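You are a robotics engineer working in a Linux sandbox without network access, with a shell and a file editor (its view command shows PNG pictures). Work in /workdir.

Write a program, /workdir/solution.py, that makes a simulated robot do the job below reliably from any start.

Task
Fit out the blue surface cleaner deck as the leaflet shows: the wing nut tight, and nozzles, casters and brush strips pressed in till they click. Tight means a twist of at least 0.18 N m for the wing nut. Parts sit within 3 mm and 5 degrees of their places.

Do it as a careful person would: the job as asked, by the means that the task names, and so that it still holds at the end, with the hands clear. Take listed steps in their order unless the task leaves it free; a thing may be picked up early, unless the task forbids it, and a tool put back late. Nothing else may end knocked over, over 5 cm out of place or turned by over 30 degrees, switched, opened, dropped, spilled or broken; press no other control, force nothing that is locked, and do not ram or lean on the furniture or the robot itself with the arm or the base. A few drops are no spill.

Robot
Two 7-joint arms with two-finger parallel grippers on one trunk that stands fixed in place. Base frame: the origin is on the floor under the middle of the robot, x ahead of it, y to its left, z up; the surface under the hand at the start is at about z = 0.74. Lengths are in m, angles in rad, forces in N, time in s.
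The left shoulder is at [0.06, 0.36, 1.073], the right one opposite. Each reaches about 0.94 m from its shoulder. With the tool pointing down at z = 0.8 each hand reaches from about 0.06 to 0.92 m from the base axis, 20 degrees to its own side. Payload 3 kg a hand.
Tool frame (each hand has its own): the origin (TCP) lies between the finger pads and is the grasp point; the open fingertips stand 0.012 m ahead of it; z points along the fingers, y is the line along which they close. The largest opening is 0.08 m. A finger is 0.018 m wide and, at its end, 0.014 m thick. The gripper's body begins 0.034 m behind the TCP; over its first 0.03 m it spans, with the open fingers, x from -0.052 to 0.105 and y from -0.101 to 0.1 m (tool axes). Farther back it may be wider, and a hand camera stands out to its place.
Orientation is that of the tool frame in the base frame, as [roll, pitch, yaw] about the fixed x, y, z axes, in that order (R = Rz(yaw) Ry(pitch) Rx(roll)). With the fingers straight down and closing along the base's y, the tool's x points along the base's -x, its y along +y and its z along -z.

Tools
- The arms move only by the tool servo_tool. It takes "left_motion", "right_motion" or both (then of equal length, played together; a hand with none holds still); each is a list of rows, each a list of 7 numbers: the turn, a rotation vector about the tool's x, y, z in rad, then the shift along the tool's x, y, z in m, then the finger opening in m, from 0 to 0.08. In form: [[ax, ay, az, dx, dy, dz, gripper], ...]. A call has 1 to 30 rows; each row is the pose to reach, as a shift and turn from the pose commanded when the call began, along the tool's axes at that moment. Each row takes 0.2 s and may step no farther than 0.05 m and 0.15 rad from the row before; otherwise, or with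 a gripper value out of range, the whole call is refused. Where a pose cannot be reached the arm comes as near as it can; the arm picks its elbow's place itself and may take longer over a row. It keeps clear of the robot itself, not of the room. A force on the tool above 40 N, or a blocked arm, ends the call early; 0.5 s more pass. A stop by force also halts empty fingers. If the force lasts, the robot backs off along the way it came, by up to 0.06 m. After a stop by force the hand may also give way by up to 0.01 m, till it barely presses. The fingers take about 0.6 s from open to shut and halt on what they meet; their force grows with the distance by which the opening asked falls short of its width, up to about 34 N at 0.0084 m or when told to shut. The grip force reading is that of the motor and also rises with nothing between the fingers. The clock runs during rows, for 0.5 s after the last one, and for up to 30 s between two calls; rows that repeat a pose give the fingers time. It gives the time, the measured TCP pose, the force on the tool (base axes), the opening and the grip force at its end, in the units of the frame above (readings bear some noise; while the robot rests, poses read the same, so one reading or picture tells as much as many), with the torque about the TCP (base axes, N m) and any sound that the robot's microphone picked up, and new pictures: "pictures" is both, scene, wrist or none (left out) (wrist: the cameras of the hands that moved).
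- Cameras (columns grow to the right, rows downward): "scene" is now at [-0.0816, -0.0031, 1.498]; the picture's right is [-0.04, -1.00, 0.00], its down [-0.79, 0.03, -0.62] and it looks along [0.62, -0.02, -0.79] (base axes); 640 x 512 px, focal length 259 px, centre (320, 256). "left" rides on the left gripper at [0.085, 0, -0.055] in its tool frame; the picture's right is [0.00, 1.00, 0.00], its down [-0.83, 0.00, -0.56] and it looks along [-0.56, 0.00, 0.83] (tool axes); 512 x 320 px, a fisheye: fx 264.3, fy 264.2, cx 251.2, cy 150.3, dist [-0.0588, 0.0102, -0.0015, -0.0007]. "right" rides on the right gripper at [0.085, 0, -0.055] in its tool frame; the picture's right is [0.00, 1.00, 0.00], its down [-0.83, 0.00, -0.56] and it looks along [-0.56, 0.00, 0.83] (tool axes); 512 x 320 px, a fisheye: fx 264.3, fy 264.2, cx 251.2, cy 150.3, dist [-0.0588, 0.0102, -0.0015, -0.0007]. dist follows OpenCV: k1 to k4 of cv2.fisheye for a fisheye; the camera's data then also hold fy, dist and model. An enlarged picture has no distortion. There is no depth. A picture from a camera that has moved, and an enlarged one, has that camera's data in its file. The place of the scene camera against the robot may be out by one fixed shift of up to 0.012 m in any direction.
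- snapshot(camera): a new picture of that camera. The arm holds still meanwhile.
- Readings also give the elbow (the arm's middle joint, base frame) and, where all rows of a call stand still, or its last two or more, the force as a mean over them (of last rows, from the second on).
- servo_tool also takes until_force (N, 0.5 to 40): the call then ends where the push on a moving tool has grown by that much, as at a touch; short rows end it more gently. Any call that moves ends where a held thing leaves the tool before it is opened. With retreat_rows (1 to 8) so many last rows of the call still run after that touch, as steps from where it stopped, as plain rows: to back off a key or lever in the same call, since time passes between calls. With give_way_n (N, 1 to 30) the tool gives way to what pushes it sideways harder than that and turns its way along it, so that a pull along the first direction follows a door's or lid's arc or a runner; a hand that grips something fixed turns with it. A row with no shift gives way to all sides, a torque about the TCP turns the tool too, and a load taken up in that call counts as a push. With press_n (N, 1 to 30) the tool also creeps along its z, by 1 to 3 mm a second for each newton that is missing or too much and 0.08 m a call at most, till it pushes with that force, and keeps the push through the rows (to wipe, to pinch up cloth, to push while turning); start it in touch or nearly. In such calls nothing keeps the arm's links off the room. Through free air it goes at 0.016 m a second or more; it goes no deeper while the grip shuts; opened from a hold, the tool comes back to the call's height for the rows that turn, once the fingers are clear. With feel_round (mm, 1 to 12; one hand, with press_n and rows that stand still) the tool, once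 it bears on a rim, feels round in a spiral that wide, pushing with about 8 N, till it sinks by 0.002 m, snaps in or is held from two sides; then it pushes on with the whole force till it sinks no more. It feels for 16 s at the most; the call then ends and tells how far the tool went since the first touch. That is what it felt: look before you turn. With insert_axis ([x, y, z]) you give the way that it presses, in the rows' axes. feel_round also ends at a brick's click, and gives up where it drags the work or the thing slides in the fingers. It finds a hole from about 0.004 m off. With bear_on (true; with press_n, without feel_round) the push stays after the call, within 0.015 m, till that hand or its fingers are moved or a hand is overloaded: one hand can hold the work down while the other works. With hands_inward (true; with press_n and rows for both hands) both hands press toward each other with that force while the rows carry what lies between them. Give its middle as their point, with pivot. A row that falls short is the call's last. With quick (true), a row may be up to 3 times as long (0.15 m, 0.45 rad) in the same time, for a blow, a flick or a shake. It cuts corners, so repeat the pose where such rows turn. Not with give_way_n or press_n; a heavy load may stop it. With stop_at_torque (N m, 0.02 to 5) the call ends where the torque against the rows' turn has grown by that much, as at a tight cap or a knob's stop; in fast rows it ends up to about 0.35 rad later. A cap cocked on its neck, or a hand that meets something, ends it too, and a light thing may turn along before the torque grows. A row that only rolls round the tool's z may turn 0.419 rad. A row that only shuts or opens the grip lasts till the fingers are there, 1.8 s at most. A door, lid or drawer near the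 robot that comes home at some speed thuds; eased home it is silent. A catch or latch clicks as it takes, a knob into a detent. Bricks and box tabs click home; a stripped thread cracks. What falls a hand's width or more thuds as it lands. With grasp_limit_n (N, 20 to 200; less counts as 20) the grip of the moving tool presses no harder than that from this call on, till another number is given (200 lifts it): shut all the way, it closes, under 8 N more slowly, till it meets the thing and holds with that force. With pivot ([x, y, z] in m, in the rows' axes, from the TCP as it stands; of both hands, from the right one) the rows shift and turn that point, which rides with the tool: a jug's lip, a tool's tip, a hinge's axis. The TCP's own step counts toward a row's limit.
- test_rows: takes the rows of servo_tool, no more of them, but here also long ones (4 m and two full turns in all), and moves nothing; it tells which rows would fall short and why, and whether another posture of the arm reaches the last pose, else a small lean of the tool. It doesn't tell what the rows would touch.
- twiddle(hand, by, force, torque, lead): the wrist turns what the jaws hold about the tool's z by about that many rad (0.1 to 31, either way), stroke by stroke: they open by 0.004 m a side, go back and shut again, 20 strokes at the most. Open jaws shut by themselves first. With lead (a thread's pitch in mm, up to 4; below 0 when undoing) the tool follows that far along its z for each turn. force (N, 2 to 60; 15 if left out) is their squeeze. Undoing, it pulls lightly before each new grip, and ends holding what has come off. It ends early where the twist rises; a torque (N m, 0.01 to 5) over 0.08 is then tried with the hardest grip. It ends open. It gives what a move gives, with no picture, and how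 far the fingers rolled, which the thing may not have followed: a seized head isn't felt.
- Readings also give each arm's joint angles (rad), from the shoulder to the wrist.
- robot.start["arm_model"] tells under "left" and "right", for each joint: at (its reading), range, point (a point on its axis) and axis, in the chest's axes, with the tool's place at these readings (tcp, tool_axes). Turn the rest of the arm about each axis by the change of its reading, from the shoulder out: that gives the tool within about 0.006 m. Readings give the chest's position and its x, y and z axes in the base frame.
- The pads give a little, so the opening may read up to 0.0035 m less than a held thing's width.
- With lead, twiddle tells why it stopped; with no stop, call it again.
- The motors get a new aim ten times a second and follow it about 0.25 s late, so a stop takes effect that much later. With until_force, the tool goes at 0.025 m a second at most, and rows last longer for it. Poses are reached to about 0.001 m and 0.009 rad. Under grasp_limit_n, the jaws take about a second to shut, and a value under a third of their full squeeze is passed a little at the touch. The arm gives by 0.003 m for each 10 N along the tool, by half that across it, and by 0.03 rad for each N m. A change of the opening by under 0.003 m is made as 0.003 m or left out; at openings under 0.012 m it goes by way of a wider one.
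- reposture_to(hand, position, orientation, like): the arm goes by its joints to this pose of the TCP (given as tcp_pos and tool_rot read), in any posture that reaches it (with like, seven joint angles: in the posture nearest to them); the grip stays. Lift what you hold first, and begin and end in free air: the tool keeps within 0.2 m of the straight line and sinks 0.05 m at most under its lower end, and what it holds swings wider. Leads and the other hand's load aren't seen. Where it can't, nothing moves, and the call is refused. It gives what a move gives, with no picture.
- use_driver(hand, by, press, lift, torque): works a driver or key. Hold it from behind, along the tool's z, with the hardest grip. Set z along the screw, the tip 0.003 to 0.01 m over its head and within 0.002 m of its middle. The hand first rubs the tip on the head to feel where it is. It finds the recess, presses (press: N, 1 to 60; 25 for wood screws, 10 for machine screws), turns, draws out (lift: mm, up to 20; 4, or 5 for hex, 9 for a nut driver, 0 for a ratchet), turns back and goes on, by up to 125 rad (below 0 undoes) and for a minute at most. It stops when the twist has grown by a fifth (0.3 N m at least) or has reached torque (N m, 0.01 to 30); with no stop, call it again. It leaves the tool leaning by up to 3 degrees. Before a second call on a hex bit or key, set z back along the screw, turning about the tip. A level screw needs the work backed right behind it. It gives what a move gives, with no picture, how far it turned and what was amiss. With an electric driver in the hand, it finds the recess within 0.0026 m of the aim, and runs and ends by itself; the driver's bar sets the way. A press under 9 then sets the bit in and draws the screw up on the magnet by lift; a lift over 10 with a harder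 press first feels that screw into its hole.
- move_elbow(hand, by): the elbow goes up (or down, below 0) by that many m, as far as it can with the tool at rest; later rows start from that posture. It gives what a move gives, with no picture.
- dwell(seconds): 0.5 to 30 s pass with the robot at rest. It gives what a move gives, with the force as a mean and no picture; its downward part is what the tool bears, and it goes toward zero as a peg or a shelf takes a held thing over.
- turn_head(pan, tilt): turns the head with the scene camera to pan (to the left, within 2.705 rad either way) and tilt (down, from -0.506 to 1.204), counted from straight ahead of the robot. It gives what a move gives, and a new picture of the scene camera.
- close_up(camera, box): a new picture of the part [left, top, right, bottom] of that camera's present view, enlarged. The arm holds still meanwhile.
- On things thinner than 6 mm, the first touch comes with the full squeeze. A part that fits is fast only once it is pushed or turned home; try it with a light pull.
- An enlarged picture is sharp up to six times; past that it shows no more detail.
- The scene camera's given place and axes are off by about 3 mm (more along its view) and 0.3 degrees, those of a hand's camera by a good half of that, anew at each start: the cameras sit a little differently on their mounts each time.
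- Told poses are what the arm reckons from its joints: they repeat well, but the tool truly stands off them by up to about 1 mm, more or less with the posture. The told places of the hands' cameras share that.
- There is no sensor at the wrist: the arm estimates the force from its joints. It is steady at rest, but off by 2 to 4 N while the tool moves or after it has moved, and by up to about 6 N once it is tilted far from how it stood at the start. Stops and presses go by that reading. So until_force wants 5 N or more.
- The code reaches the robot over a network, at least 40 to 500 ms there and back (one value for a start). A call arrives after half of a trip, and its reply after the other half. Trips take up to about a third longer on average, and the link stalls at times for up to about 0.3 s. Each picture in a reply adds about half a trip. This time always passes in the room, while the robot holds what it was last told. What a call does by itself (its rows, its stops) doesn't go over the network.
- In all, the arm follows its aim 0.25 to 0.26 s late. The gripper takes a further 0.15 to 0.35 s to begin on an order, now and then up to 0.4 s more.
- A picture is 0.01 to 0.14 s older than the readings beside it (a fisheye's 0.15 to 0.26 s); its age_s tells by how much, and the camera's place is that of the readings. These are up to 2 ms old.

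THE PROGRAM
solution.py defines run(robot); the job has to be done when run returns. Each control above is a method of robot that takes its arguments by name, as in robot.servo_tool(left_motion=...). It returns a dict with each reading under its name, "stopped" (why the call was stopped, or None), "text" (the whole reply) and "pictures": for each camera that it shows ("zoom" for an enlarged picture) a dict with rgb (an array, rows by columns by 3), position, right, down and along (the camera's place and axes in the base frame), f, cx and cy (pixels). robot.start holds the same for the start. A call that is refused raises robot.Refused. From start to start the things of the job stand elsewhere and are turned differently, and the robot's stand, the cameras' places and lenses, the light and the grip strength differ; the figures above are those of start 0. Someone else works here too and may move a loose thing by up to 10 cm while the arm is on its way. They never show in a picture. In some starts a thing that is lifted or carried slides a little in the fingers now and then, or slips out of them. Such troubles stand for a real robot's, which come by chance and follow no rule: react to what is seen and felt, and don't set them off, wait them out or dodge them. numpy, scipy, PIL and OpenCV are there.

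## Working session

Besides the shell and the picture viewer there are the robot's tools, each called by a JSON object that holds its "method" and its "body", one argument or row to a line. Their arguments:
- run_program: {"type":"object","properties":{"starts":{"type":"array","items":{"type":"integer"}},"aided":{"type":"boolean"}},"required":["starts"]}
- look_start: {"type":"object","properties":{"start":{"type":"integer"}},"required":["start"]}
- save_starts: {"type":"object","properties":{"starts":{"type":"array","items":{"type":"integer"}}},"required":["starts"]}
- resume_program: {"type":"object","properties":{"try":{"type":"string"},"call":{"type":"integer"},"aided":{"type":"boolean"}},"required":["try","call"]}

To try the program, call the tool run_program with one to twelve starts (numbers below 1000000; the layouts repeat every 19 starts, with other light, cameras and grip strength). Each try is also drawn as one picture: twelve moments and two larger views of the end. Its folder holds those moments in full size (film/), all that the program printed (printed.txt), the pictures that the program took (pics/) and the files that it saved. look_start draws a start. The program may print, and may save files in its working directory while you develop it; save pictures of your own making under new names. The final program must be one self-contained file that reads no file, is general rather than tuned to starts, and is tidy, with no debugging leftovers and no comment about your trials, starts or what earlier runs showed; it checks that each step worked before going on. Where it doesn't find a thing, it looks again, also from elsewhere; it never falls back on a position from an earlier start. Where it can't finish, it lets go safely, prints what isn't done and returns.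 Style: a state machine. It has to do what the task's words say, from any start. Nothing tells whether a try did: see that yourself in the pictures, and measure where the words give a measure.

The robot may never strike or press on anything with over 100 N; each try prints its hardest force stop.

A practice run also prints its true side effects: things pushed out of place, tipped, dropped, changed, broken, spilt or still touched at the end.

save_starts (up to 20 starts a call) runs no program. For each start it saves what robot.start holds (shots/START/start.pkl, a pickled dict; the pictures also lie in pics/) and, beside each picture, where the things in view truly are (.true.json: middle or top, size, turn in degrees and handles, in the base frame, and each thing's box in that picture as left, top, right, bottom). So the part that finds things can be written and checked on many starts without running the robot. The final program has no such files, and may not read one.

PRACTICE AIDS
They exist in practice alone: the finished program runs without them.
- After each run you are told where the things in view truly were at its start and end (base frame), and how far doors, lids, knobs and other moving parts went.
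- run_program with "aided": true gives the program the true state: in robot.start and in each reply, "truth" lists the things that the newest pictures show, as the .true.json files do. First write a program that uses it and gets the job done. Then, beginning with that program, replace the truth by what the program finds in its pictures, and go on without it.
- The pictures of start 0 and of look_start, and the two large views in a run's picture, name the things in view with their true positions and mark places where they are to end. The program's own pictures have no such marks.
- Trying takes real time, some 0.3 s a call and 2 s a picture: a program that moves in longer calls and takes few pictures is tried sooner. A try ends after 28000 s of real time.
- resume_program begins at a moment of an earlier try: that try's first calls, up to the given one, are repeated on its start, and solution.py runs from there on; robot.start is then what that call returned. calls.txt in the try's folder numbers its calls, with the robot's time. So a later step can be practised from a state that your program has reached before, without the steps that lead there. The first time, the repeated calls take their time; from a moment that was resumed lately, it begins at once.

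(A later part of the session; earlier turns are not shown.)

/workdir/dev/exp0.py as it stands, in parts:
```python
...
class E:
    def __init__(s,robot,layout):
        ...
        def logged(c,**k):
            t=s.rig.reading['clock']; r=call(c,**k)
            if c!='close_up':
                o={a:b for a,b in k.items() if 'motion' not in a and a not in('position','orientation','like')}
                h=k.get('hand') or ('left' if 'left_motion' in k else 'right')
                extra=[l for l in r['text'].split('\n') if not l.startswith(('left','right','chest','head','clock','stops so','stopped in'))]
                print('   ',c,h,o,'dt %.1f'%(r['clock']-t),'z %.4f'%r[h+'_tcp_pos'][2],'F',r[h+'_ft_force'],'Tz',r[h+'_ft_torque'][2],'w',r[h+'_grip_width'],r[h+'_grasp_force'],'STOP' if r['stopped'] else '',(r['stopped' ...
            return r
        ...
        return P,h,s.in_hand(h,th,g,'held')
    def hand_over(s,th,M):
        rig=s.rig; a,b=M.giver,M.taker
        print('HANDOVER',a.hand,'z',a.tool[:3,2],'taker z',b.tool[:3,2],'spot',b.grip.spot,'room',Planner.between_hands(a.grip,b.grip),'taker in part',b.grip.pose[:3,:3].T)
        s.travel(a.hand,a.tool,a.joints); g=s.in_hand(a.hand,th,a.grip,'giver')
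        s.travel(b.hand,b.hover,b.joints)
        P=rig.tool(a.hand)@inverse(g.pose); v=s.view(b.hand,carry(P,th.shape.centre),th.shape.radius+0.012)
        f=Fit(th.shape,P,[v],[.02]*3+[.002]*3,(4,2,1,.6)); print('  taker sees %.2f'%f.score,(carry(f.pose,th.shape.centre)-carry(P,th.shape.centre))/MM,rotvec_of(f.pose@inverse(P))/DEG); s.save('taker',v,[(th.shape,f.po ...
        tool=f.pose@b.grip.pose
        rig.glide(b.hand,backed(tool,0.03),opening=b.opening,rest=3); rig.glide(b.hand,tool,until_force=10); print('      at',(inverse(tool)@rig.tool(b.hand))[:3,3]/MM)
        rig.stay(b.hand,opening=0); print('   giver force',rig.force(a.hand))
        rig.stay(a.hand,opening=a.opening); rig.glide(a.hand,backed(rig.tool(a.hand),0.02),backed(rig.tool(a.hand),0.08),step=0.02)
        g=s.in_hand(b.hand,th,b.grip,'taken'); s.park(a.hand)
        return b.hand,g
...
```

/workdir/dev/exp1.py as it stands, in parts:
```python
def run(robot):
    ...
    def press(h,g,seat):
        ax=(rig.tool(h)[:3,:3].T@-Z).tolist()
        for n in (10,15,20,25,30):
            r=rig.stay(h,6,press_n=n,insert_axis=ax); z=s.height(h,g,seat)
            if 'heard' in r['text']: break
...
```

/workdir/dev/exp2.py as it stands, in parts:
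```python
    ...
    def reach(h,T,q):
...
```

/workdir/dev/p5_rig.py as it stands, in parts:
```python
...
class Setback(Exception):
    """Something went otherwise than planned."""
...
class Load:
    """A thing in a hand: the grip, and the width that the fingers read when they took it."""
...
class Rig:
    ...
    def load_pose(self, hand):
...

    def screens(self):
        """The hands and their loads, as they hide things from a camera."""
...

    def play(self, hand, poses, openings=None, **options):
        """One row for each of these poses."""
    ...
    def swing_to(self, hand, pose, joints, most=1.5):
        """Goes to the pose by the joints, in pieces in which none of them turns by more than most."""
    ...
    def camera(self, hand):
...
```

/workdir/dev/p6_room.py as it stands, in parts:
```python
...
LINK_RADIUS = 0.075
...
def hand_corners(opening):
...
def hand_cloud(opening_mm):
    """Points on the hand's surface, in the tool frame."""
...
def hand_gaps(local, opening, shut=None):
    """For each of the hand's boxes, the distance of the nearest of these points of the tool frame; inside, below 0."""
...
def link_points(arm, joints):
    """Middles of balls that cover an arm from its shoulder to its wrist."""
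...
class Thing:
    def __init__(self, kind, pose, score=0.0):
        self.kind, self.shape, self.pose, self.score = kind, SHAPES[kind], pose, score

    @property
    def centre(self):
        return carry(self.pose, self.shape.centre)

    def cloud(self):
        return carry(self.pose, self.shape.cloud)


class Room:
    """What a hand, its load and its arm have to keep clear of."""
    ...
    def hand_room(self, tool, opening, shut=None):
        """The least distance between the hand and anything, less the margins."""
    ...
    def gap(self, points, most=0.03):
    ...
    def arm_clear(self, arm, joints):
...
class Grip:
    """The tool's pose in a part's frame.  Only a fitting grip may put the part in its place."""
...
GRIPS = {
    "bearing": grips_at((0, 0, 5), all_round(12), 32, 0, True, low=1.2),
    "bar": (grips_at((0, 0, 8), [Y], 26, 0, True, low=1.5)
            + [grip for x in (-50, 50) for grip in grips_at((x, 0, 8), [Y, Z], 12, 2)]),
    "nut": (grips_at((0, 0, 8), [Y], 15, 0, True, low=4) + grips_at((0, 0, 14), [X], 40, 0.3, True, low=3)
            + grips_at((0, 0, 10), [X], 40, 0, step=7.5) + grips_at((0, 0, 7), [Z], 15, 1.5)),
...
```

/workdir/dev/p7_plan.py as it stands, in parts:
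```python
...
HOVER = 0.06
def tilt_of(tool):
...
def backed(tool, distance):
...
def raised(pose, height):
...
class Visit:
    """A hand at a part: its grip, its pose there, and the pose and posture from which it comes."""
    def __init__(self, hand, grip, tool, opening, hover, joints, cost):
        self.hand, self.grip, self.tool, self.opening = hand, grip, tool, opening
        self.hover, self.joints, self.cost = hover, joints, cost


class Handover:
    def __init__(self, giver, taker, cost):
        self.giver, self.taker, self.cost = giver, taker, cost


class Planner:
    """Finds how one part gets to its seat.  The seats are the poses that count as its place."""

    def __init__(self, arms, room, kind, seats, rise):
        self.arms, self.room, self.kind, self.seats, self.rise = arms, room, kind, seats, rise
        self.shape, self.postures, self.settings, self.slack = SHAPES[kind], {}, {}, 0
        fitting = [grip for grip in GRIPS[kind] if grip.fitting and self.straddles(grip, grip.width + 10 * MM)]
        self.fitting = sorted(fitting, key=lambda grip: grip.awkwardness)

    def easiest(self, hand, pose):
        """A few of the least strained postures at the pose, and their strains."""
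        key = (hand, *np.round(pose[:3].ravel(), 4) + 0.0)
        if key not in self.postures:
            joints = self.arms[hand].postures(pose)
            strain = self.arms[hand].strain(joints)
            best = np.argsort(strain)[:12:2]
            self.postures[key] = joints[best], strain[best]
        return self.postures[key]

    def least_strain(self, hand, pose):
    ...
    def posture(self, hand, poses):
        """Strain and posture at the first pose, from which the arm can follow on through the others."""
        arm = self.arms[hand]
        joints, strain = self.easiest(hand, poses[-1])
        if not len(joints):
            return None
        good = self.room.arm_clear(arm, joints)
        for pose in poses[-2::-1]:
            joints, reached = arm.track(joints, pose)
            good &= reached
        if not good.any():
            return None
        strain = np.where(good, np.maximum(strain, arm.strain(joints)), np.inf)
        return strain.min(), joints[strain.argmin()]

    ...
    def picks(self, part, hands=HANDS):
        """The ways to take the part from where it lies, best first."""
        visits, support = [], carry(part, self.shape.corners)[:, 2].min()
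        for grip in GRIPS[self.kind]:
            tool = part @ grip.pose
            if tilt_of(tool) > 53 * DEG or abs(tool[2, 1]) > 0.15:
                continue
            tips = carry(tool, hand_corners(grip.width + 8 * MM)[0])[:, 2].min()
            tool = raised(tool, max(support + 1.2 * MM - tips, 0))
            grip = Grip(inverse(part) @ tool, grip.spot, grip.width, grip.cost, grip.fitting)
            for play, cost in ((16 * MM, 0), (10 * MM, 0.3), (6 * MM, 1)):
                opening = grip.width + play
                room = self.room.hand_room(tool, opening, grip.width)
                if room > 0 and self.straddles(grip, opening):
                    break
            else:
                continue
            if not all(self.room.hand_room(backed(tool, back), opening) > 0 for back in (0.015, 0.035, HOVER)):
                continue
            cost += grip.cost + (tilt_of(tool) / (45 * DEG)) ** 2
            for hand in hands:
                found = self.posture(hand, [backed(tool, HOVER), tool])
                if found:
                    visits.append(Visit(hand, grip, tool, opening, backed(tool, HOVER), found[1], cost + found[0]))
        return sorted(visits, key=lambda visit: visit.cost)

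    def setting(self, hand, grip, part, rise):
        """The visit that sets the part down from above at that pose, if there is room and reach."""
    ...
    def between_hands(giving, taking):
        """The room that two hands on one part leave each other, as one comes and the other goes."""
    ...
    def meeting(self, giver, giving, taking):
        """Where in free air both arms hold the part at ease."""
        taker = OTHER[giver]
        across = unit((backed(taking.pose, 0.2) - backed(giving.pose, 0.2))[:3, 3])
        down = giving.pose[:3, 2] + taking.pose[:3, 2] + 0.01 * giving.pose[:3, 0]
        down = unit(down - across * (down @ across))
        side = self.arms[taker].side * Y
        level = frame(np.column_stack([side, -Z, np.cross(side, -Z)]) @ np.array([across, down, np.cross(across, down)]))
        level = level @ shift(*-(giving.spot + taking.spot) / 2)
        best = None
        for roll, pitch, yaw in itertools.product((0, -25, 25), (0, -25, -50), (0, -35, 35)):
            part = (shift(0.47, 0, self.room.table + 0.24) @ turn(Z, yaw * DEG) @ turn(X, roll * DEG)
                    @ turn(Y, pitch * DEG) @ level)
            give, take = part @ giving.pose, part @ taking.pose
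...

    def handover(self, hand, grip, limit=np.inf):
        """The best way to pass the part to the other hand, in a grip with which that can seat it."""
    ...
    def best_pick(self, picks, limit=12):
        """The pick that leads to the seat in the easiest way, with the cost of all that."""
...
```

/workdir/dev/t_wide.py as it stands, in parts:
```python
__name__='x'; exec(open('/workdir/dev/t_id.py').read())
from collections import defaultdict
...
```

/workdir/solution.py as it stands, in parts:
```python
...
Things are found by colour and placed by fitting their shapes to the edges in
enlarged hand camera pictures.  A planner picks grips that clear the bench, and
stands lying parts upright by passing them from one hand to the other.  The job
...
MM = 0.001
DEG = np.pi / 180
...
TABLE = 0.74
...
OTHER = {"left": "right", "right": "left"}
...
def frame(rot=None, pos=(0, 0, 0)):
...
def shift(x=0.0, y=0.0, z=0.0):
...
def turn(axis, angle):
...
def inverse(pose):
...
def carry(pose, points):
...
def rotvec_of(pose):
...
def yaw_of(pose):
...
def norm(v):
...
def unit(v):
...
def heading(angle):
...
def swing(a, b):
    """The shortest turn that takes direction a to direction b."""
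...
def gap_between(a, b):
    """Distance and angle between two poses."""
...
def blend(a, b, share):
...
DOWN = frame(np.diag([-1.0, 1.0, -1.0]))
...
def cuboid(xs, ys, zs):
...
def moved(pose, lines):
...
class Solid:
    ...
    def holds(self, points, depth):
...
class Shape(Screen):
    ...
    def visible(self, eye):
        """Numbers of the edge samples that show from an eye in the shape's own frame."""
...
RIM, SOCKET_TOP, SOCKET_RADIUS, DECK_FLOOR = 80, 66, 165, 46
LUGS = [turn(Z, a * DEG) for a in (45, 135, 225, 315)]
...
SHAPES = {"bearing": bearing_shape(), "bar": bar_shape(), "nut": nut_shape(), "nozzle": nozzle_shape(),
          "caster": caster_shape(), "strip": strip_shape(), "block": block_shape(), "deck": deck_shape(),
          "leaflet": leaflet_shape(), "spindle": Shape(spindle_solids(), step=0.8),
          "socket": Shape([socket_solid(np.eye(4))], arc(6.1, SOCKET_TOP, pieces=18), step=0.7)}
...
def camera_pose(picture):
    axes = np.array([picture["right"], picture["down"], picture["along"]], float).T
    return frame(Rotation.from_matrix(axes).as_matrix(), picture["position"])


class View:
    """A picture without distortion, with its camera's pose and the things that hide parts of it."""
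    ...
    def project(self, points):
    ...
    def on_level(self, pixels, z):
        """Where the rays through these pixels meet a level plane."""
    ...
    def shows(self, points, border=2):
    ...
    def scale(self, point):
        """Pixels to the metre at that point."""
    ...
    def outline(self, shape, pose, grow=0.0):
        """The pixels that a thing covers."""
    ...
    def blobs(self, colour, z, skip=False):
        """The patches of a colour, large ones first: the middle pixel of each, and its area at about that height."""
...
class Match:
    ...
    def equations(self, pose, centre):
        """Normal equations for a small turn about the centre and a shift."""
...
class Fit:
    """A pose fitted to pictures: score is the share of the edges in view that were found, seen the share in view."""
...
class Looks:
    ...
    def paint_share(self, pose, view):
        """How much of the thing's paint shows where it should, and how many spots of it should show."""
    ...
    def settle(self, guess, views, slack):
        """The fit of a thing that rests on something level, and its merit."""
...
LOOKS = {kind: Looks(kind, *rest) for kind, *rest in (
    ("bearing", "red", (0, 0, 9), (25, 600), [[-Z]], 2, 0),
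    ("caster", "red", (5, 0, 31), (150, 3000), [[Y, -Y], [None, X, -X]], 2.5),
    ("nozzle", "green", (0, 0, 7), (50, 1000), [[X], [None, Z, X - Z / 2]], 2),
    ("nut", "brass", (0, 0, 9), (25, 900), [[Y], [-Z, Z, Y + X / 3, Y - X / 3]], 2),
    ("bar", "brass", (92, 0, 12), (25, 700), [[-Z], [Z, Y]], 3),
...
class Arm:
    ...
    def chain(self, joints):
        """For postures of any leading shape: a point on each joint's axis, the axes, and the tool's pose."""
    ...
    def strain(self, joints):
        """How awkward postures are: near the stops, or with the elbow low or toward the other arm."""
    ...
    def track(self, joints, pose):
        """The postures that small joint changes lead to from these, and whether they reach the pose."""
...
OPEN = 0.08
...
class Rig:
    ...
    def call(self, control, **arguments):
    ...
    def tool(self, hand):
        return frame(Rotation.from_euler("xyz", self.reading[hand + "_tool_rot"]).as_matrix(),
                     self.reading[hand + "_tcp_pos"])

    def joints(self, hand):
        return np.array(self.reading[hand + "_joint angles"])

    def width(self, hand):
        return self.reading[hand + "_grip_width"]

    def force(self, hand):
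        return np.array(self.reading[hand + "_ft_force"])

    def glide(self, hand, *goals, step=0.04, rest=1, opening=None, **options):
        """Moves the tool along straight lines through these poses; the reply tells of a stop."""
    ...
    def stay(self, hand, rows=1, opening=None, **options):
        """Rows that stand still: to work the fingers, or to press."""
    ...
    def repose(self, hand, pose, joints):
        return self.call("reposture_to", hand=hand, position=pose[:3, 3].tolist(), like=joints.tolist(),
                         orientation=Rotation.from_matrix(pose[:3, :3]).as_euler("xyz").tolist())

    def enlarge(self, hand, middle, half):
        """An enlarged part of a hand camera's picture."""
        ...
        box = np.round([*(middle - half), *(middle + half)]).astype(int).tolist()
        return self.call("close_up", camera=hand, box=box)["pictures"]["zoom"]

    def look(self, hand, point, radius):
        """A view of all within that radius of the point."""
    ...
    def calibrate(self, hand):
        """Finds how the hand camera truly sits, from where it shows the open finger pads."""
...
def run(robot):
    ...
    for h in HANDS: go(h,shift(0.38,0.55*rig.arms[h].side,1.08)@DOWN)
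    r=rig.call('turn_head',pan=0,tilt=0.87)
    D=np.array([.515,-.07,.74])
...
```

```bash
cd /workdir/dev; python - <<'E'
def sub(f,a,b,n=1):
    s=open(f).read(); assert s.count(a)>=1,(f,a); open(f,'w').write(s.replace(a,b) if n==0 else s.replace(a,b,n))
sub('p7_plan.py','''    """Finds how one part gets to its seat.  The seats are the poses that count as its place."""

    def __init__(self, arms, room, kind, seats, rise):
        self.arms, self.room, self.kind, self.seats, self.rise = arms, room, kind, seats, rise
        self.shape, self.postures, self.settings, self.slack = SHAPES[kind], {}, {}, 0
''','''    """Finds how one part gets to its seat.  The seats are the poses that count as its place.

    Plans keep some room in reserve, which may be used up once the part is held.
    """

    def __init__(self, arms, room, kind, seats, rise, middle, held=False):
        self.arms, self.room, self.kind, self.seats, self.rise, self.middle = arms, room, kind, seats, rise, middle
        self.shape, self.postures, self.settings = SHAPES[kind], {}, {}
        self.slack, self.margin = (2 * MM, 0.04) if held else (0, 0.14)
''')
sub('p7_plan.py','joints = self.arms[hand].postures(pose)','joints = self.arms[hand].postures(pose, self.margin)')
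sub('p7_plan.py','joints, reached = arm.track(joints, pose)','joints, reached = arm.track(joints, pose, self.margin)')
sub('p7_plan.py','''            part = (shift(0.47, 0, self.room.table + 0.24) @ turn(Z, yaw * DEG) @ turn(X, roll * DEG)
                    @ turn(Y, pitch * DEG) @ level)''','''            part = shift(*self.middle) @ turn(Z, yaw * DEG) @ turn(X, roll * DEG) @ turn(Y, pitch * DEG) @ level''')
sub('p7_plan.py','''        self.hover, self.joints, self.cost = hover, joints, cost
''','''        self.hover, self.joints, self.cost = hover, joints, cost

    @property
    def part(self):
        return self.tool @ inverse(self.grip.pose)
''')
sub('p6_room.py','''    def __init__(self, kind, pose, score=0.0):
        self.kind, self.shape, self.pose, self.score = kind, SHAPES[kind], pose, score
''','''    def __init__(self, kind, pose):
        self.kind, self.shape, self.pose, self.fitted = kind, SHAPES[kind], pose, False
''')
sub('p6_room.py','''    @property
    def awkwardness(self):''','''    def moved_to(self, pose):
        return Grip(pose, self.spot, self.width, self.cost, self.fitting)

    @property
    def awkwardness(self):''')
sub('p7_plan.py','grip = Grip(inverse(part) @ tool, grip.spot, grip.width, grip.cost, grip.fitting)','grip = grip.moved_to(inverse(part) @ tool)')
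s=open('p7_plan.py').read()
s+='''
    def tight_grip(self, part, grip, knobs):
        """The grip turned and slid by five knobs from -1 to 1 and centred on the part: its room, pose and opening."""
        cloud, spot = carry(part, self.shape.cloud), carry(part, grip.spot)
        yaw, pitch, roll = knobs[:3] * [12, 10, 8] * DEG
        rot = (turn(Z, yaw) @ part @ grip.pose @ turn(Y, pitch) @ turn(X, roll))[:3, :3]
        tool = frame(rot, spot - rot @ [7.5 * knobs[3], 0, 2.5 + 7.5 * knobs[4]] * MM)
        tips = carry(tool, hand_corners(grip.width + 8 * MM)[0])[:, 2].min()
        tool = raised(tool, max(cloud[:, 2].min() + 1.2 * MM - tips, 0))
        local = carry(inverse(tool), cloud)
        between = local[(np.abs(local[:, 0]) < 10 * MM) & (np.abs(local[:, 2] + 11 * MM) < 24 * MM), 1]
        spot = carry(inverse(tool), spot)
        if not len(between) or np.ptp(between) > grip.width + 8 * MM or abs(spot[0]) > 8 * MM or spot[2] > 10.5 * MM:
            return -1, tool, OPEN
        tool, opening = tool @ shift(y=(between.max() + between.min()) / 2), np.ptp(between) + 5 * MM
        own = hand_gaps(carry(inverse(tool), cloud), opening)[3:].min() - 2 * MM
        return min(own, *(self.room.hand_room(backed(tool, back), opening, grip.width) for back in (0, 0.02))), tool, opening

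    def tight_picks(self, part):
        """Less sure ways to take a part from a tight place, those with the most room first."""
        starts, visits, chance = [], [], np.random.default_rng(0)
        for grip in GRIPS[self.kind]:
            tool = part @ grip.pose
            if tilt_of(tool) < 55 * DEG and abs(tool[2, 1]) < 0.15 and min(self.least_strain(hand, tool) for hand in HANDS) < 9:
                for knobs in cuboid((0,), (-0.9, 0, 0.9), (0.7,)):
                    knobs = np.append([0, 0], knobs)
                    starts.append((self.tight_grip(part, grip, knobs)[0], grip, knobs))
        for room, grip, knobs in sorted(starts, key=lambda start: -start[0])[:16]:
            for spread in np.linspace(0.8, 0.1, 60):
                trial = np.clip(knobs + spread * chance.standard_normal(5) * (chance.random(5) < 0.6), -1, 1)
                room, knobs = max((room, knobs), (self.tight_grip(part, grip, trial)[0], trial), key=lambda pair: pair[0])
            _, tool, opening = self.tight_grip(part, grip, knobs)
            if room > 0 and all(self.room.hand_room(backed(tool, back), opening) > 0 for back in (0.04, HOVER)):
                grip = Grip(inverse(part) @ tool, grip.spot, grip.width, grip.cost, False)
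                for hand in HANDS:
                    found = self.posture(hand, [backed(tool, HOVER), tool])
                    if found:
                        cost = found[0] + grip.cost + max(8 - 2 * room / MM, 0)
                        visits.append(Visit(hand, grip, tool, opening, backed(tool, HOVER), found[1], cost))
        return sorted(visits, key=lambda visit: visit.cost)

    def layings(self, hand, grip, rests, spots):
        """The ways to lay the part down, turned from one of these poses, with much room round it."""
        rests = [rest for rest in rests if tilt_of(rest @ grip.pose) < 66 * DEG] + [DOWN @ inverse(grip.pose)]
        for least, spot in itertools.product((0.029, 0.012), spots):
            visits = []
            for rest, yaw in itertools.product(rests[:1], np.arange(12) * 30 * DEG):
                part = turn(Z, yaw) @ rest
                lowest = carry(part, self.shape.corners)[:, 2].min()
                part = shift(*spot - [*carry(part, self.shape.centre)[:2], lowest]) @ part
                if self.room.gap(carry(part, self.shape.cloud[::5])) > least:
                    visits.append(self.setting(hand, grip, part, 0.05))
            yield from sorted(filter(None, visits), key=lambda visit: visit.cost)[:2]
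'''
open('p7_plan.py','w').write(s)
E
cat > p8_bench.py <<'E'


# ---------------------------------------------------------------- what is known of the bench

PARTS = {"bearing": 1, "bar": 1, "nut": 1, "nozzle": 2, "caster": 4, "strip": 4}
LOOK_ALIKES = (("block",), ("strip",), ("caster", "bearing"), ("bar", "nut"), ("nozzle",))


def symmetric_turns(period):
    return [turn(Z, k * period * DEG) for k in range(360 // period)]


class Bench:
    """The things on the bench, as far as the pictures have shown them."""

    def __init__(self, rig):
        self.rig, self.things, self.deck = rig, [], None
        self.hints, self.footprint = [], []

    def every(self, *kinds):
        return [thing for thing in self.things if thing.kind in kinds]

    def loose(self, *kinds):
        return [thing for thing in self.every(*kinds or PARTS) if not thing.fitted]

    def complete(self):
        return all(len(self.every(kind)) >= count for kind, count in {**PARTS, "block": 1}.items())

    def add(self, kind, pose):
        thing = Thing(kind, pose)
        self.things.append(thing)
        self.footprint += [thing.centre[:2]] if kind in PARTS else list(carry(pose, thing.shape.corners)[:, :2])
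        return thing

    def forget(self, thing):
        if thing in self.things:
            self.things.remove(thing)

    def room(self, *but):
        return Room(TABLE, [thing.cloud() for thing in self.things if thing not in but])

    def view(self, hand, point, radius, *but):
        """An enlarged picture; it knows what stands in the way."""
        view = self.rig.look(hand, point, radius)
        view.screens = self.rig.screens() + [(thing.shape, thing.pose) for thing in self.things if thing not in but
                                             and (thing.fitted or thing.kind in ("deck", "block", "leaflet"))]
        return view

    def head_view(self, picture, point, radius):
        whole = View(picture, camera_pose(picture))
        zoom = self.rig.enlarge("scene", whole.project(point), radius * whole.scale(point) * np.array([1, 0.8]))
        return View(zoom, whole.pose, self.rig.screens())

    def find_deck(self, pan, tilt):
        """Finds the deck roughly with the head's camera, and the leaflets that stand in a row behind it."""
        picture = self.rig.call("turn_head", pan=pan, tilt=tilt)["pictures"]["scene"]
        whole, looks = View(picture, camera_pose(picture)), LOOKS["deck"]
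        for pixel, area in whole.blobs(looks.colour, TABLE + looks.mark[2]):
            point = whole.on_level(pixel, TABLE + looks.mark[2])
            if not self.deck and looks.areas[0] / 2 < area < looks.areas[1] and norm(point[:2]) < 1.1:
                view = self.head_view(picture, point, 0.4)
                fit = looks.search(view, view.project(point), [TABLE], 0.06)
                if fit.merit > looks.least:
                    self.deck = self.add("deck", fit.pose)
        for aside in (0, 0.66) if self.deck else ():
            point = self.deck.pose[:3, 3] + [0.29, aside, LOOKS["leaflet"].mark[2]]
            view = self.head_view(picture, point, 0.48)
            fit = LOOKS["leaflet"].search(view, view.project(point), [TABLE], 0.14)
            if fit.merit > LOOKS["leaflet"].least:
                self.add("leaflet", fit.pose)

    def refit(self, thing, views, slack):
        """Fits a known thing anew, and tells whether it showed well enough for that."""
        looks = LOOKS[thing.kind]
        fit = looks.settle(thing.pose, views, slack)
        if fit.merit > looks.least:
            thing.pose = fit.pose
        return fit.merit > looks.least

    def measure_deck(self, hand):
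        """Fits the deck from above.  Its x is to be the long side of the key, and points to the right if it can."""
        deck, looks = self.deck, LOOKS["deck"]
        view = self.view(hand, deck.centre, 0.21)
        fit = looks.search(view, view.project(carry(deck.pose, looks.mark)), [TABLE], 0.03)
        if fit.merit < looks.least:
            raise Setback("the deck does not show from above")
        poses = sorted((fit.pose @ quarter for quarter in symmetric_turns(90)), key=lambda pose: pose[1, 0])
        view = self.view(hand, carry(fit.pose, (0, 0, 0.07)), 0.04, deck)
        fits = [Fit(SHAPES["spindle"], pose, [view], [0.002] * 3 + [3 * MM, 3 * MM, 0.3 * MM], (4, 2, 1, 0.5))
                for pose in poses[:2]]
        deck.pose = poses[int(fits[1].score > fits[0].score + 0.05)]

    def floors(self, view, pixel):
        """The heights of what a thing at that pixel may rest on."""
        floors = [TABLE]
        for thing in self.every("block", "deck"):
            height, half = (22, (70, 110)) if thing.kind == "block" else (DECK_FLOOR, (120, 120))
            local = carry(inverse(thing.pose), view.on_level(pixel, TABLE + (height + 12) * MM))
            if np.all(np.abs(local[:2]) < np.array(half) * MM):
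                floors.append(TABLE + height * MM)
        return floors

    def plausible(self, kind, fit):
        """Whether a fit is good, and leaves the deck and the other things their room."""
        shape = SHAPES[kind]
        if fit.merit < LOOKS[kind].least or fit.seen < (0.7 if shape.radius > 0.06 else 0.4):
            return False
        for thing in self.things:
            if thing.kind != "clutter":
                local = carry(inverse(thing.pose) @ fit.pose, shape.cloud[::len(shape.cloud) // 300 + 1])
                inside = np.any([solid.holds(local, 1.5 * MM) for solid in thing.shape.solids], axis=0)
                if inside.mean() > (0.2 if thing.kind == "block" else 0.04):
                    return False
        return True

    def identify(self, hand, wide, pixel, kinds):
        """Tells what a patch of colour belongs to, from enlarged pictures of it."""
        point, floors, found = wide.on_level(pixel, TABLE + 0.015), self.floors(wide, pixel), []
        close = self.view(hand, point, 0.055) if kinds[-1] in ("bearing", "nut", "nozzle") else None
        for kind in kinds:
            looks, shape = LOOKS[kind], SHAPES[kind]
            if shape.radius < 0.06:
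                fit = looks.search(close, close.project(point), floors, 0.016)
            else:
                fit = looks.search(wide, pixel, floors, 0.012 if close else 0.06)
                if fit.merit > 0.7 * looks.least:
                    view = self.view(hand, carry(fit.pose, shape.centre), shape.radius + 0.025)
                    fit = looks.search(view, view.project(carry(fit.pose, looks.mark)), floors, 0.012 if close else 0.035)
            if self.plausible(kind, fit):
                found.append((fit.merit - looks.least, kind, fit.pose))
            elif fit.merit > 0.7 * looks.least and all(norm(point - hint) > 0.06 for hint in self.hints):
                self.hints.append(point)
        if found:
            self.add(*max(found, key=lambda option: option[0])[1:])

    def unexplained(self, view, colour, areas):
        """The middle pixels of the patches of a colour that belong to nothing known."""
        known = [(thing.shape, thing.pose) for thing in self.things if thing.kind == "leaflet" or colour == "white"
                 or thing.kind in LOOKS and LOOKS[thing.kind].colour == colour]
        if colour == "black":
            known.append((self.deck.shape, self.deck.pose))
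        skip = np.any([view.outline(shape, pose, 7 * MM) for shape, pose in known + self.rig.screens()], axis=0)
        for pixel, area in view.blobs(colour, TABLE + 0.015, skip):
            point = view.on_level(pixel, TABLE + 0.015)
            if areas[0] < area < areas[1] and np.all(np.abs(point - self.deck.centre)[:2] < (0.36, 0.7)):
                yield pixel

    def notice(self, hand):
        """Brings the list of things up to date with all that a hand camera shows."""
        wide = self.view(hand, carry(self.rig.camera(hand), 0.3 * Z), 1)
        for leaflet in self.every("leaflet"):
            self.refit(leaflet, [wide], 0.016)
        for thing in self.loose(*PARTS, "block"):
            share, count = LOOKS[thing.kind].paint_share(thing.pose, wide)
            if count > len(thing.shape.paint) / 4 and share < 0.1 and norm((thing.centre - self.deck.centre)[:2]) > 0.17:
                self.forget(thing)
        for kinds in LOOK_ALIKES:
            tried = []
            areas = min(LOOKS[kind].areas[0] for kind in kinds), max(LOOKS[kind].areas[1] for kind in kinds)
            while len(tried) < 12:
                fresh = [pixel for pixel in self.unexplained(wide, LOOKS[kinds[0]].colour, areas)
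                         if all(norm(pixel - old) > 6 for old in tried)]
                if not fresh:
                    break
                tried.append(fresh[0])
                self.identify(hand, wide, fresh[0], kinds)
        for pixel in self.unexplained(wide, "white", (600 * MM ** 2, 4000 * MM ** 2)):
            point = wide.on_level(pixel, TABLE + 0.015)
            if self.room().gap(point[None], 0.06) > 0.04:
                self.things.append(Thing("clutter", shift(*point[:2], TABLE)))

    def free_spots(self, hand, away):
        """Places on the bench, among the things that were found on it, the roomiest and handiest first."""
        hull = ConvexHull(self.footprint)
        grid = cuboid(*(np.arange(low, high, 0.01) for low, high in zip(hull.min_bound, hull.max_bound)), (TABLE,))
        grid = grid[(grid[:, :2] @ hull.equations[:, :2].T + hull.equations[:, 2]).max(axis=1) < -0.015]
        room = np.min([cKDTree(thing.cloud()[:, :2]).query(grid[:, :2])[0] - 0.02 * (thing.kind in ("deck", "leaflet"))
                       for thing in self.things], axis=0)
        merit = (np.minimum(room, 0.08) - 0.08 * norm(grid - [0.5, 0.15 * self.rig.arms[hand].side, TABLE])
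                 + np.minimum(norm(grid - away), 0.1))
        spots = []
        for spot in grid[np.argsort(-merit)][:1500]:
            if all(norm(spot - other) > 0.05 for other in spots):
                spots.append(spot)
        return spots[:16]


# ---------------------------------------------------------------- getting about

GATE = TABLE + 0.24


class Pilot:
    """Takes a hand and its load from place to place, clear of everything."""

    def __init__(self, rig, bench):
        self.rig, self.bench = rig, bench

    def room(self, hand):
        rig, other = self.rig, OTHER[hand]
        clouds = [thing.cloud() for thing in self.bench.things]
        clouds.append(carry(rig.tool(other), hand_cloud(round(rig.width(other) / MM))))
        if other in rig.loads:
            clouds.append(carry(rig.load_pose(other), rig.loads[other].thing.shape.cloud))
        return Room(TABLE, clouds)

    def clearance(self, hand, room, tool):
        clearance, load = room.hand_room(tool, self.rig.width(hand)), self.rig.loads.get(hand)
        if load:
            cloud = carry(tool @ inverse(load.grip.pose), load.thing.shape.cloud[::4])
            clearance = min(clearance, room.gap(cloud) - 2 * MM, cloud[:, 2].min() - TABLE)
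        return clearance

    def follow(self, hand, room, start, joints, goal):
        """The posture at the end of the straight way to the goal, if that is clear and within reach."""
        distance, angle = gap_between(start, goal)
        count = int(max(distance / 0.02, angle / 0.15)) + 1
        least = min(self.clearance(hand, room, start), self.clearance(hand, room, goal), 7 * MM) - 1.5 * MM
        for k in range(1, count + 1):
            tool = blend(start, goal, k / count)
            (joints,), (reached,) = self.rig.arms[hand].track(joints[None], tool, -0.02)
            if not reached or self.clearance(hand, room, tool) < least:
                return None
        return joints

    def gates(self, hand, room, pose, joints):
        """Ways from the pose out into free air: the poses on the way, and the posture at the last one."""
        home = unit((self.rig.arms[hand].shoulder - pose[:3, 3]) * [1, 1, 0])
        for higher, back, pull in itertools.product((0, 0.08), (0, 0.08), (0, 0.06, 0.13, 0.22)):
            corner = backed(pose, back)
            gate = shift(*pull * home) @ raised(corner, max(GATE - corner[2, 3], 0) + higher)
            posture = self.follow(hand, room, pose, joints, corner)
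            if posture is not None and self.clearance(hand, room, gate) > 0.018:
                posture = self.follow(hand, room, corner, posture, gate)
                if posture is not None:
                    yield [corner, gate][not back:], posture

    def swing_clear(self, hand, room, start, end):
        """Whether the arm can go from one posture to the other by its joints."""
        arm, other = self.rig.arms[hand], OTHER[hand]
        postures = np.linspace(start, end, int(np.abs(end - start).max() / 0.07) + 2)
        tools = arm.chain(postures)[2]
        apart = cKDTree(link_points(self.rig.arms[other], self.rig.joints(other))).query(link_points(arm, postures))[0]
        return (tools[:, 2, 3].min() > GATE - 0.07 and apart.min() > min(2 * LINK_RADIUS, apart[[0, -1]].min() - 0.01)
                and room.arm_clear(arm, postures[1:-1]).all()
                and all(self.clearance(hand, room, tool) > 0.012 for tool in tools))

    def rest(self, hand):
        """The pose and posture in which an arm waits, out of the other's way."""
        arm = self.rig.arms[hand]
        pose = shift(0.38, 0.55 * arm.side, TABLE + 0.34) @ DOWN
        postures = arm.postures(pose)
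        return pose, postures[arm.strain(postures).argmin()]

    def travel(self, hand, pose, joints, short=0.15):
        rig, arm = self.rig, self.rig.arms[hand]
        if not rig.loads.get(OTHER[hand]) and norm(pose[:3, 3] - self.rest(hand)[0][:3, 3]) > MM:
            self.park(OTHER[hand])
        room, here, now = self.room(hand), rig.tool(hand), rig.joints(hand)
        if gap_between(here, pose)[0] < short:
            posture = self.follow(hand, room, here, now, pose)
            if posture is not None and np.abs(posture - joints).max() < 0.5:
                return rig.glide(hand, pose)
        outs, ins = list(self.gates(hand, room, here, now)), list(self.gates(hand, room, pose, joints))
        pairs = sorted(itertools.product(range(len(outs)), range(len(ins))), key=sum)
        ready = self.rest(hand)[1]
        for vias, (a, b) in itertools.product(([], [ready], [ready * [0, 1, 1, 1, 1, 1, 1]]), pairs[:30]):
            (way_out, first), (way_in, last) = outs[a], ins[b]
            postures = [first, *vias, last]
            if all(self.swing_clear(hand, room, *ends) for ends in zip(postures, postures[1:])):
                if gap_between(here, way_out[-1])[0] > 5 * MM:
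                    rig.glide(hand, *way_out)
                for via in vias:
                    rig.swing_to(hand, arm.chain(via)[2], via)
                rig.swing_to(hand, way_in[-1], last)
                return rig.glide(hand, *way_in[-2::-1], pose)
        raise Setback(f"the {hand} arm finds no clear way")

    def park(self, hand):
        pose, joints = self.rest(hand)
        if gap_between(self.rig.tool(hand), pose)[0] > 0.03:
            self.travel(hand, pose, joints)

    def aim(self, point, eye):
        """Brings the camera of a free hand to about that eye, looking at the point; tells which hand it is."""
        rig, room, options = self.rig, self.bench.room(), []
        for pull in (0, 0.1, 0.2):
            for hand in (hand for hand in HANDS if hand not in rig.loads):
                arm = rig.arms[hand]
                at = eye + pull * unit((arm.shoulder - eye) * [1, 1, 0])
                for roll in symmetric_turns(30):
                    tool = shift(*at) @ swing(-Z, unit(point - at)) @ roll @ DOWN @ inverse(rig.mount[hand])
                    postures = arm.postures(tool)
                    if len(postures) and room.hand_room(tool, OPEN) > 0.012:
                        costs = arm.strain(postures) + 0.05 * np.sum((postures - rig.joints(hand)) ** 2, axis=1)
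                        costs += 99 * ~room.arm_clear(arm, postures) - 1.5 * arm.side * (point - self.bench.deck.centre)[1]
                        options.append((costs.min(), hand, tool, postures[costs.argmin()]))
            for cost, hand, tool, joints in sorted(options, key=lambda option: option[0])[:1]:
                if cost < 8:
                    self.travel(hand, tool, joints)
                    if rig.opening[hand] < OPEN:
                        rig.stay(hand, opening=OPEN)
                    return hand
        return None
E
cat > p9_job.py <<'E'


# ---------------------------------------------------------------- the job

PITCH, NUT_TRAVEL = 1 * MM, 6.8 * MM
MOST_SETBACKS = 12


class Step:
    """One part to fit: its seat and its mate in the frame of the thing that takes it.

    It fits again after a turn by period; entry is the height over the seat at which it meets its mate.
    """

    def __init__(self, kind, host, seat, period, entry, mate, mate_pose):
        self.kind, self.host, self.seat, self.period = kind, host, seat, period
        self.entry, self.mate, self.mate_pose = entry * MM, mate, mate_pose
        self.clicks, self.thing = kind in ("nozzle", "caster", "strip"), None


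def leaflet_steps(deck):
    """The steps in the leaflet's order; of like parts, those that sit far from the robot come first."""
    far_first = lambda turns, point: sorted(turns, key=lambda pose: -carry(deck @ pose, point)[0])
    steps = [Step(kind, "deck", shift(z=height * MM), period, 89 - height, "spindle", np.eye(4))
             for kind, height, period in (("bearing", 52, 15), ("bar", 61, 180), ("nut", 77, 15))]
    for end in (shift(0.092), shift(-0.092)):
        steps.append(Step("nozzle", "bar", raised(end, 0.018), 15, 13, "bar end", end))
    for lug in far_first(LUGS, X):
        socket = shift(*carry(lug, X * SOCKET_RADIUS * MM))
        steps.append(Step("caster", "deck", raised(socket, SOCKET_TOP * MM), 360, 18, "socket", socket))
    for quarter in far_first(symmetric_turns(90), X):
        steps.append(Step("strip", "deck", raised(quarter, 0.069), 360, 11, "deck", np.eye(4)))
    return steps


class Job:
    """The state machine.  Each state is a method that does its work, checks it and returns the next state."""

    def __init__(self, robot):
        self.rig = Rig(robot)
        self.bench = Bench(self.rig)
        self.pilot = Pilot(self.rig, self.bench)
        self.steps, self.step, self.setbacks = [], None, 0
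        self.thing, self.visit, self.handover, self.aside = None, None, None, False
        self.viewpoints, self.failed, self.rests = [], [], []

    def run(self, state=None):
        state = state or self.prepare
        while state:
            try:
                state = state()
            except (Setback, self.rig.robot.Refused) as trouble:
                print(f"{state.__name__}: {trouble}")
                self.setbacks += 1
                state = self.recover if self.setbacks <= MOST_SETBACKS else self.give_up

    # ------------------------------------------------------------ helpers

    @property
    def hand(self):
        """The hand that holds something."""
        return next(iter(self.rig.loads), None)

    def host(self, step):
        return self.bench.deck if step.host == "deck" else next(s.thing for s in self.steps if s.kind == step.host)

    def planner(self, thing, *but):
        step, held = self.step, thing not in self.bench.things
        seats = [self.host(step).pose @ step.seat @ spin for spin in symmetric_turns(step.period)]
        middle = [np.clip(self.bench.deck.centre[0] - 0.06, 0.45, 0.56), 0, GATE]
        return Planner(self.rig.arms, self.bench.room(thing, *but), thing.kind, seats, step.entry + 0.018, middle, held)

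    def untried(self, visits):
        """The visits that are unlike those that have failed."""
        return [visit for visit in visits
                if all(np.any(np.greater(gap_between(visit.tool, tool), (8 * MM, 10 * DEG))) for tool in self.failed)]

    def plan_search(self, *points):
        """Lists what to look at, and from where: these points first, then all the bench, then under the deck."""
        deck = self.bench.deck.pose[:3, 3]
        self.viewpoints = [(point, point + 0.33 * Z) for point in points]
        for ahead, aside in ((-0.13, -0.3), (0.17, -0.3), (-0.12, 0.12), (0.05, 0.36), (0.12, 0.05), (0.03, -0.42)):
            point = deck + [ahead, aside, 0]
            self.viewpoints.append((point, point + 0.42 * Z))
        for angle in np.array([180, -90, 90, -20, 20]) * DEG:
            out, up = (0.34, 0.14) if abs(angle) > 1 else (0.25, 0.27)
            self.viewpoints.append((deck + 0.12 * heading(angle), deck + out * heading(angle) + up * Z))

    def take(self, hand, thing, grip):
        """Shuts the fingers, and checks by their width that they hold the thing."""
        self.rig.stay(hand, opening=0)
        if not -4 * MM < self.rig.width(hand) - grip.width < 3 * MM:
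            return False
        self.bench.forget(thing)
        self.rig.loads[hand] = Load(thing, grip.moved_to(inverse(thing.pose) @ self.rig.tool(hand)), self.rig.width(hand))
        return True

    def let_go(self, hand, opening, back=0.045):
        """Opens the fingers and draws the hand back along them."""
        rig = self.rig
        if hand in rig.loads:
            pose, thing = rig.load_pose(hand), rig.loads.pop(hand).thing
            if not rig.loads:
                thing.pose = pose
                self.bench.things.append(thing)
        rig.stay(hand, opening=opening)
        rig.glide(hand, backed(rig.tool(hand), 0.015), backed(rig.tool(hand), back), step=0.02)

    def measure_load(self, hand, eyes=None):
        """Finds how the part sits between the pads; tells how far it has slid."""
        load, tool, before = self.rig.loads[hand], self.rig.tool(hand), self.rig.load_pose(hand)
        shape = load.thing.shape
        views = [self.bench.view(eye, carry(before, shape.centre), min(shape.radius, 0.09) + 0.012)
                 for eye in eyes or [hand]]
        leeway = [0.03, 0.15, 0.05, 3 * MM, 0.5 * MM, 3 * MM]
        fit = Fit(shape, before, views, leeway, (4, 2, 1, 0.6), tool)
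        if fit.score < 0.55:
            for pitch, x, z in itertools.product(np.array([0, -15, 15, -35, 35]) * DEG, *[(0, -5 * MM, 5 * MM)] * 2):
                guess = tool @ shift(x, 0, z) @ turn(Y, pitch) @ inverse(load.grip.pose)
                trial = Fit(shape, guess, views, leeway, (6, 3, 1.5, 0.6), tool)
                fit = trial if trial.score * min(trial.seen / fit.seen, 1) > fit.score + 0.08 else fit
        if fit.score < 0.25:
            self.aside = True
            raise Setback(f"the {load.thing.kind} does not show as it should in the {hand} hand")
        load.grip = load.grip.moved_to(inverse(fit.pose) @ tool)
        return np.any(np.greater(gap_between(tool @ inverse(before), tool @ inverse(fit.pose)), (99, 8 * DEG))
                      or norm(carry(before, shape.centre) - carry(fit.pose, shape.centre)) > 4 * MM)

    def sight_seat(self, hand, seat):
        """The seat as it shows from the hand that hovers over it."""
        step, host = self.step, self.host(self.step)
        mate, shape = host.pose @ step.mate_pose, SHAPES[step.mate]
        point = carry(seat, SHAPES[step.kind].centre * [1, 1, 0])
        view = self.bench.view(hand, point + 0.012 * Z, 0.1 if step.kind == "strip" else 0.04, host)
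        fit = Fit(shape, mate, [view], [0.002, 0.002, 0.005, 3 * MM, 3 * MM, 0.3 * MM], (4, 2, 1, 0.7))
        if fit.score < (0.2 if step.kind == "strip" else 0.35) or sum(match.shown for match in fit.matches) < 60:
            return seat
        change = shift(*(carry(fit.pose @ inverse(mate), point) - point) * [1, 1, 0])
        if step.kind == "bearing":
            host.pose = change @ host.pose
        return change @ seat

    def height_over(self, hand, seat):
        centre = SHAPES[self.step.kind].centre
        return (carry(self.rig.load_pose(hand), centre) - carry(seat, centre))[2]

    def press(self, hand, force, **options):
        down = self.rig.tool(hand)[:3, :3].T @ -Z
        self.rig.stay(hand, 6, press_n=force, insert_axis=down.tolist(), **options)

    def insert(self, hand, seat):
        """Lowers the part onto its mate and presses it home; tells whether it got there."""
        rig, step, grip, clicks = self.rig, self.step, self.rig.loads[hand].grip, self.rig.clicks
        low = {"nut": NUT_TRAVEL + 2 * MM, "caster": 5 * MM, "nozzle": 6 * MM, "strip": 6 * MM}.get(step.kind, 2 * MM)
        rig.glide(hand, raised(seat, step.entry + 4 * MM) @ grip.pose, step=0.01, rest=2)
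        for _ in range(3):
            height = self.height_over(hand, seat)
            rig.glide(hand, raised(rig.tool(hand), -height - 2 * MM), until_force=7)
            if self.height_over(hand, seat) > low:
                self.press(hand, 9)
            if self.height_over(hand, seat) < low:
                break
            self.press(hand, 10, feel_round=4)
        if self.height_over(hand, seat) > low:
            return False
        for force in (14, 19, 24, 30) if step.clicks else (8,):
            self.press(hand, force)
            if rig.clicks > clicks:
                return self.height_over(hand, seat) < 3 * MM
        return not step.clicks

    def sits(self, hand, thing):
        """Whether a close look shows a fitted part in its place."""
        view = self.bench.view(hand, thing.centre, min(thing.shape.radius, 0.1) + 0.015, thing)
        if thing.kind == "strip":
            return LOOKS["strip"].paint_share(thing.pose, view)[0] > 0.5
        fit = Fit(thing.shape, thing.pose, [view], [0.02, 0.02, 0.1, MM, MM, 3 * MM], (4, 2, 1))
        distance, angle = gap_between(fit.pose, thing.pose)
        if fit.score > 0.3 and distance < 3.5 * MM and thing.kind in ("bar", "nut"):
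            thing.pose = thing.pose @ turn(Z, yaw_of(inverse(thing.pose) @ fit.pose))
        return fit.score > 0.3 and distance < 3.5 * MM

    def stroke(self, hand, angle, pace, torque):
        """Takes the nut and turns it on; tells whether the twist grew by that torque."""
        tool, count = self.rig.tool(hand), int(angle / pace) + 1
        poses = [tool @ turn(Z, a) @ shift(z=PITCH * a / (2 * np.pi)) for a in np.linspace(0, angle, count + 1)]
        stopped = self.rig.play(hand, poses + poses[-1:], 0, stop_at_torque=torque)["stopped"]
        if not 10 * MM < self.rig.width(hand) < 22 * MM or (stopped and "torque" not in stopped):
            self.let_go(hand, 0.052)
            raise Setback("the fingers do not hold the wing nut by its hub")
        return bool(stopped)

    # ------------------------------------------------------------ states

    def prepare(self):
        for hand in HANDS:
            self.rig.calibrate(hand)
        return self.find_deck

    def find_deck(self):
        for hand in HANDS:
            self.pilot.park(hand)
        for pan, tilt in ((0, 0.87), (0.4, 0.8), (-0.4, 0.8), (0, 0.6)):
            if not self.bench.deck:
                self.bench.find_deck(pan, tilt)
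        if not self.bench.deck:
            return self.give_up
        above = self.bench.deck.pose[:3, 3] - 0.02 * self.setbacks * X
        hand = self.pilot.aim(self.bench.deck.pose[:3, 3], above + 0.42 * Z)
        if not hand:
            return self.give_up
        self.bench.measure_deck(hand)
        self.steps = leaflet_steps(self.bench.deck.pose)
        self.bench.notice(hand)
        self.plan_search()
        return self.survey

    def survey(self):
        """Looks over the bench until all parts are found."""
        if self.bench.complete() or not self.viewpoints:
            return self.next_step
        self.look_on()
        return self.survey

    def look_on(self):
        bench = self.bench
        bench.hints = [hint for hint in bench.hints if all(norm(hint - thing.cloud()).min() > 0.02 for thing in bench.loose())]
        if bench.hints and len(self.viewpoints) <= 5 and self.hints_left:
            self.hints_left -= 1
            point = bench.hints.pop(0)
            eye = point + 0.3 * Z + 0.1 * unit((point - bench.deck.centre) * [1, 1, 0])
        else:
            point, eye = self.viewpoints.pop(0)
        hand = self.pilot.aim(point, eye)
        if hand:
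            bench.notice(hand)
            if eye[2] < TABLE + 0.28 and not bench.every("bearing"):
                bench.peer(hand, point, "bearing")

    def next_step(self):
        self.step = next((step for step in self.steps if not step.thing), None)
        self.setbacks, self.failed, self.viewpoints = 0, [], []
        if not self.step:
            return self.final_check
        self.plan_search()
        return self.choose

    def search(self):
        """Looks on until a part of the kind that is needed shows."""
        if not self.viewpoints:
            return self.give_up
        self.look_on()
        return self.choose

    def choose(self):
        """Picks the part, the hand and the grip that get it to its seat most easily."""
        things, limit = self.bench.loose(self.step.kind), 12
        if not things:
            return self.search
        self.visit, self.aside = None, False
        for thing in things:
            planner = self.planner(thing)
            pick, limit = planner.best_pick(self.untried(planner.picks(thing.pose)), limit)
            if pick:
                self.thing, self.visit = thing, pick
        return self.pick if self.visit else self.make_room

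    def make_room(self):
        """No part of the kind can go to its seat from where it lies: one of them, or what hems it in, is moved."""
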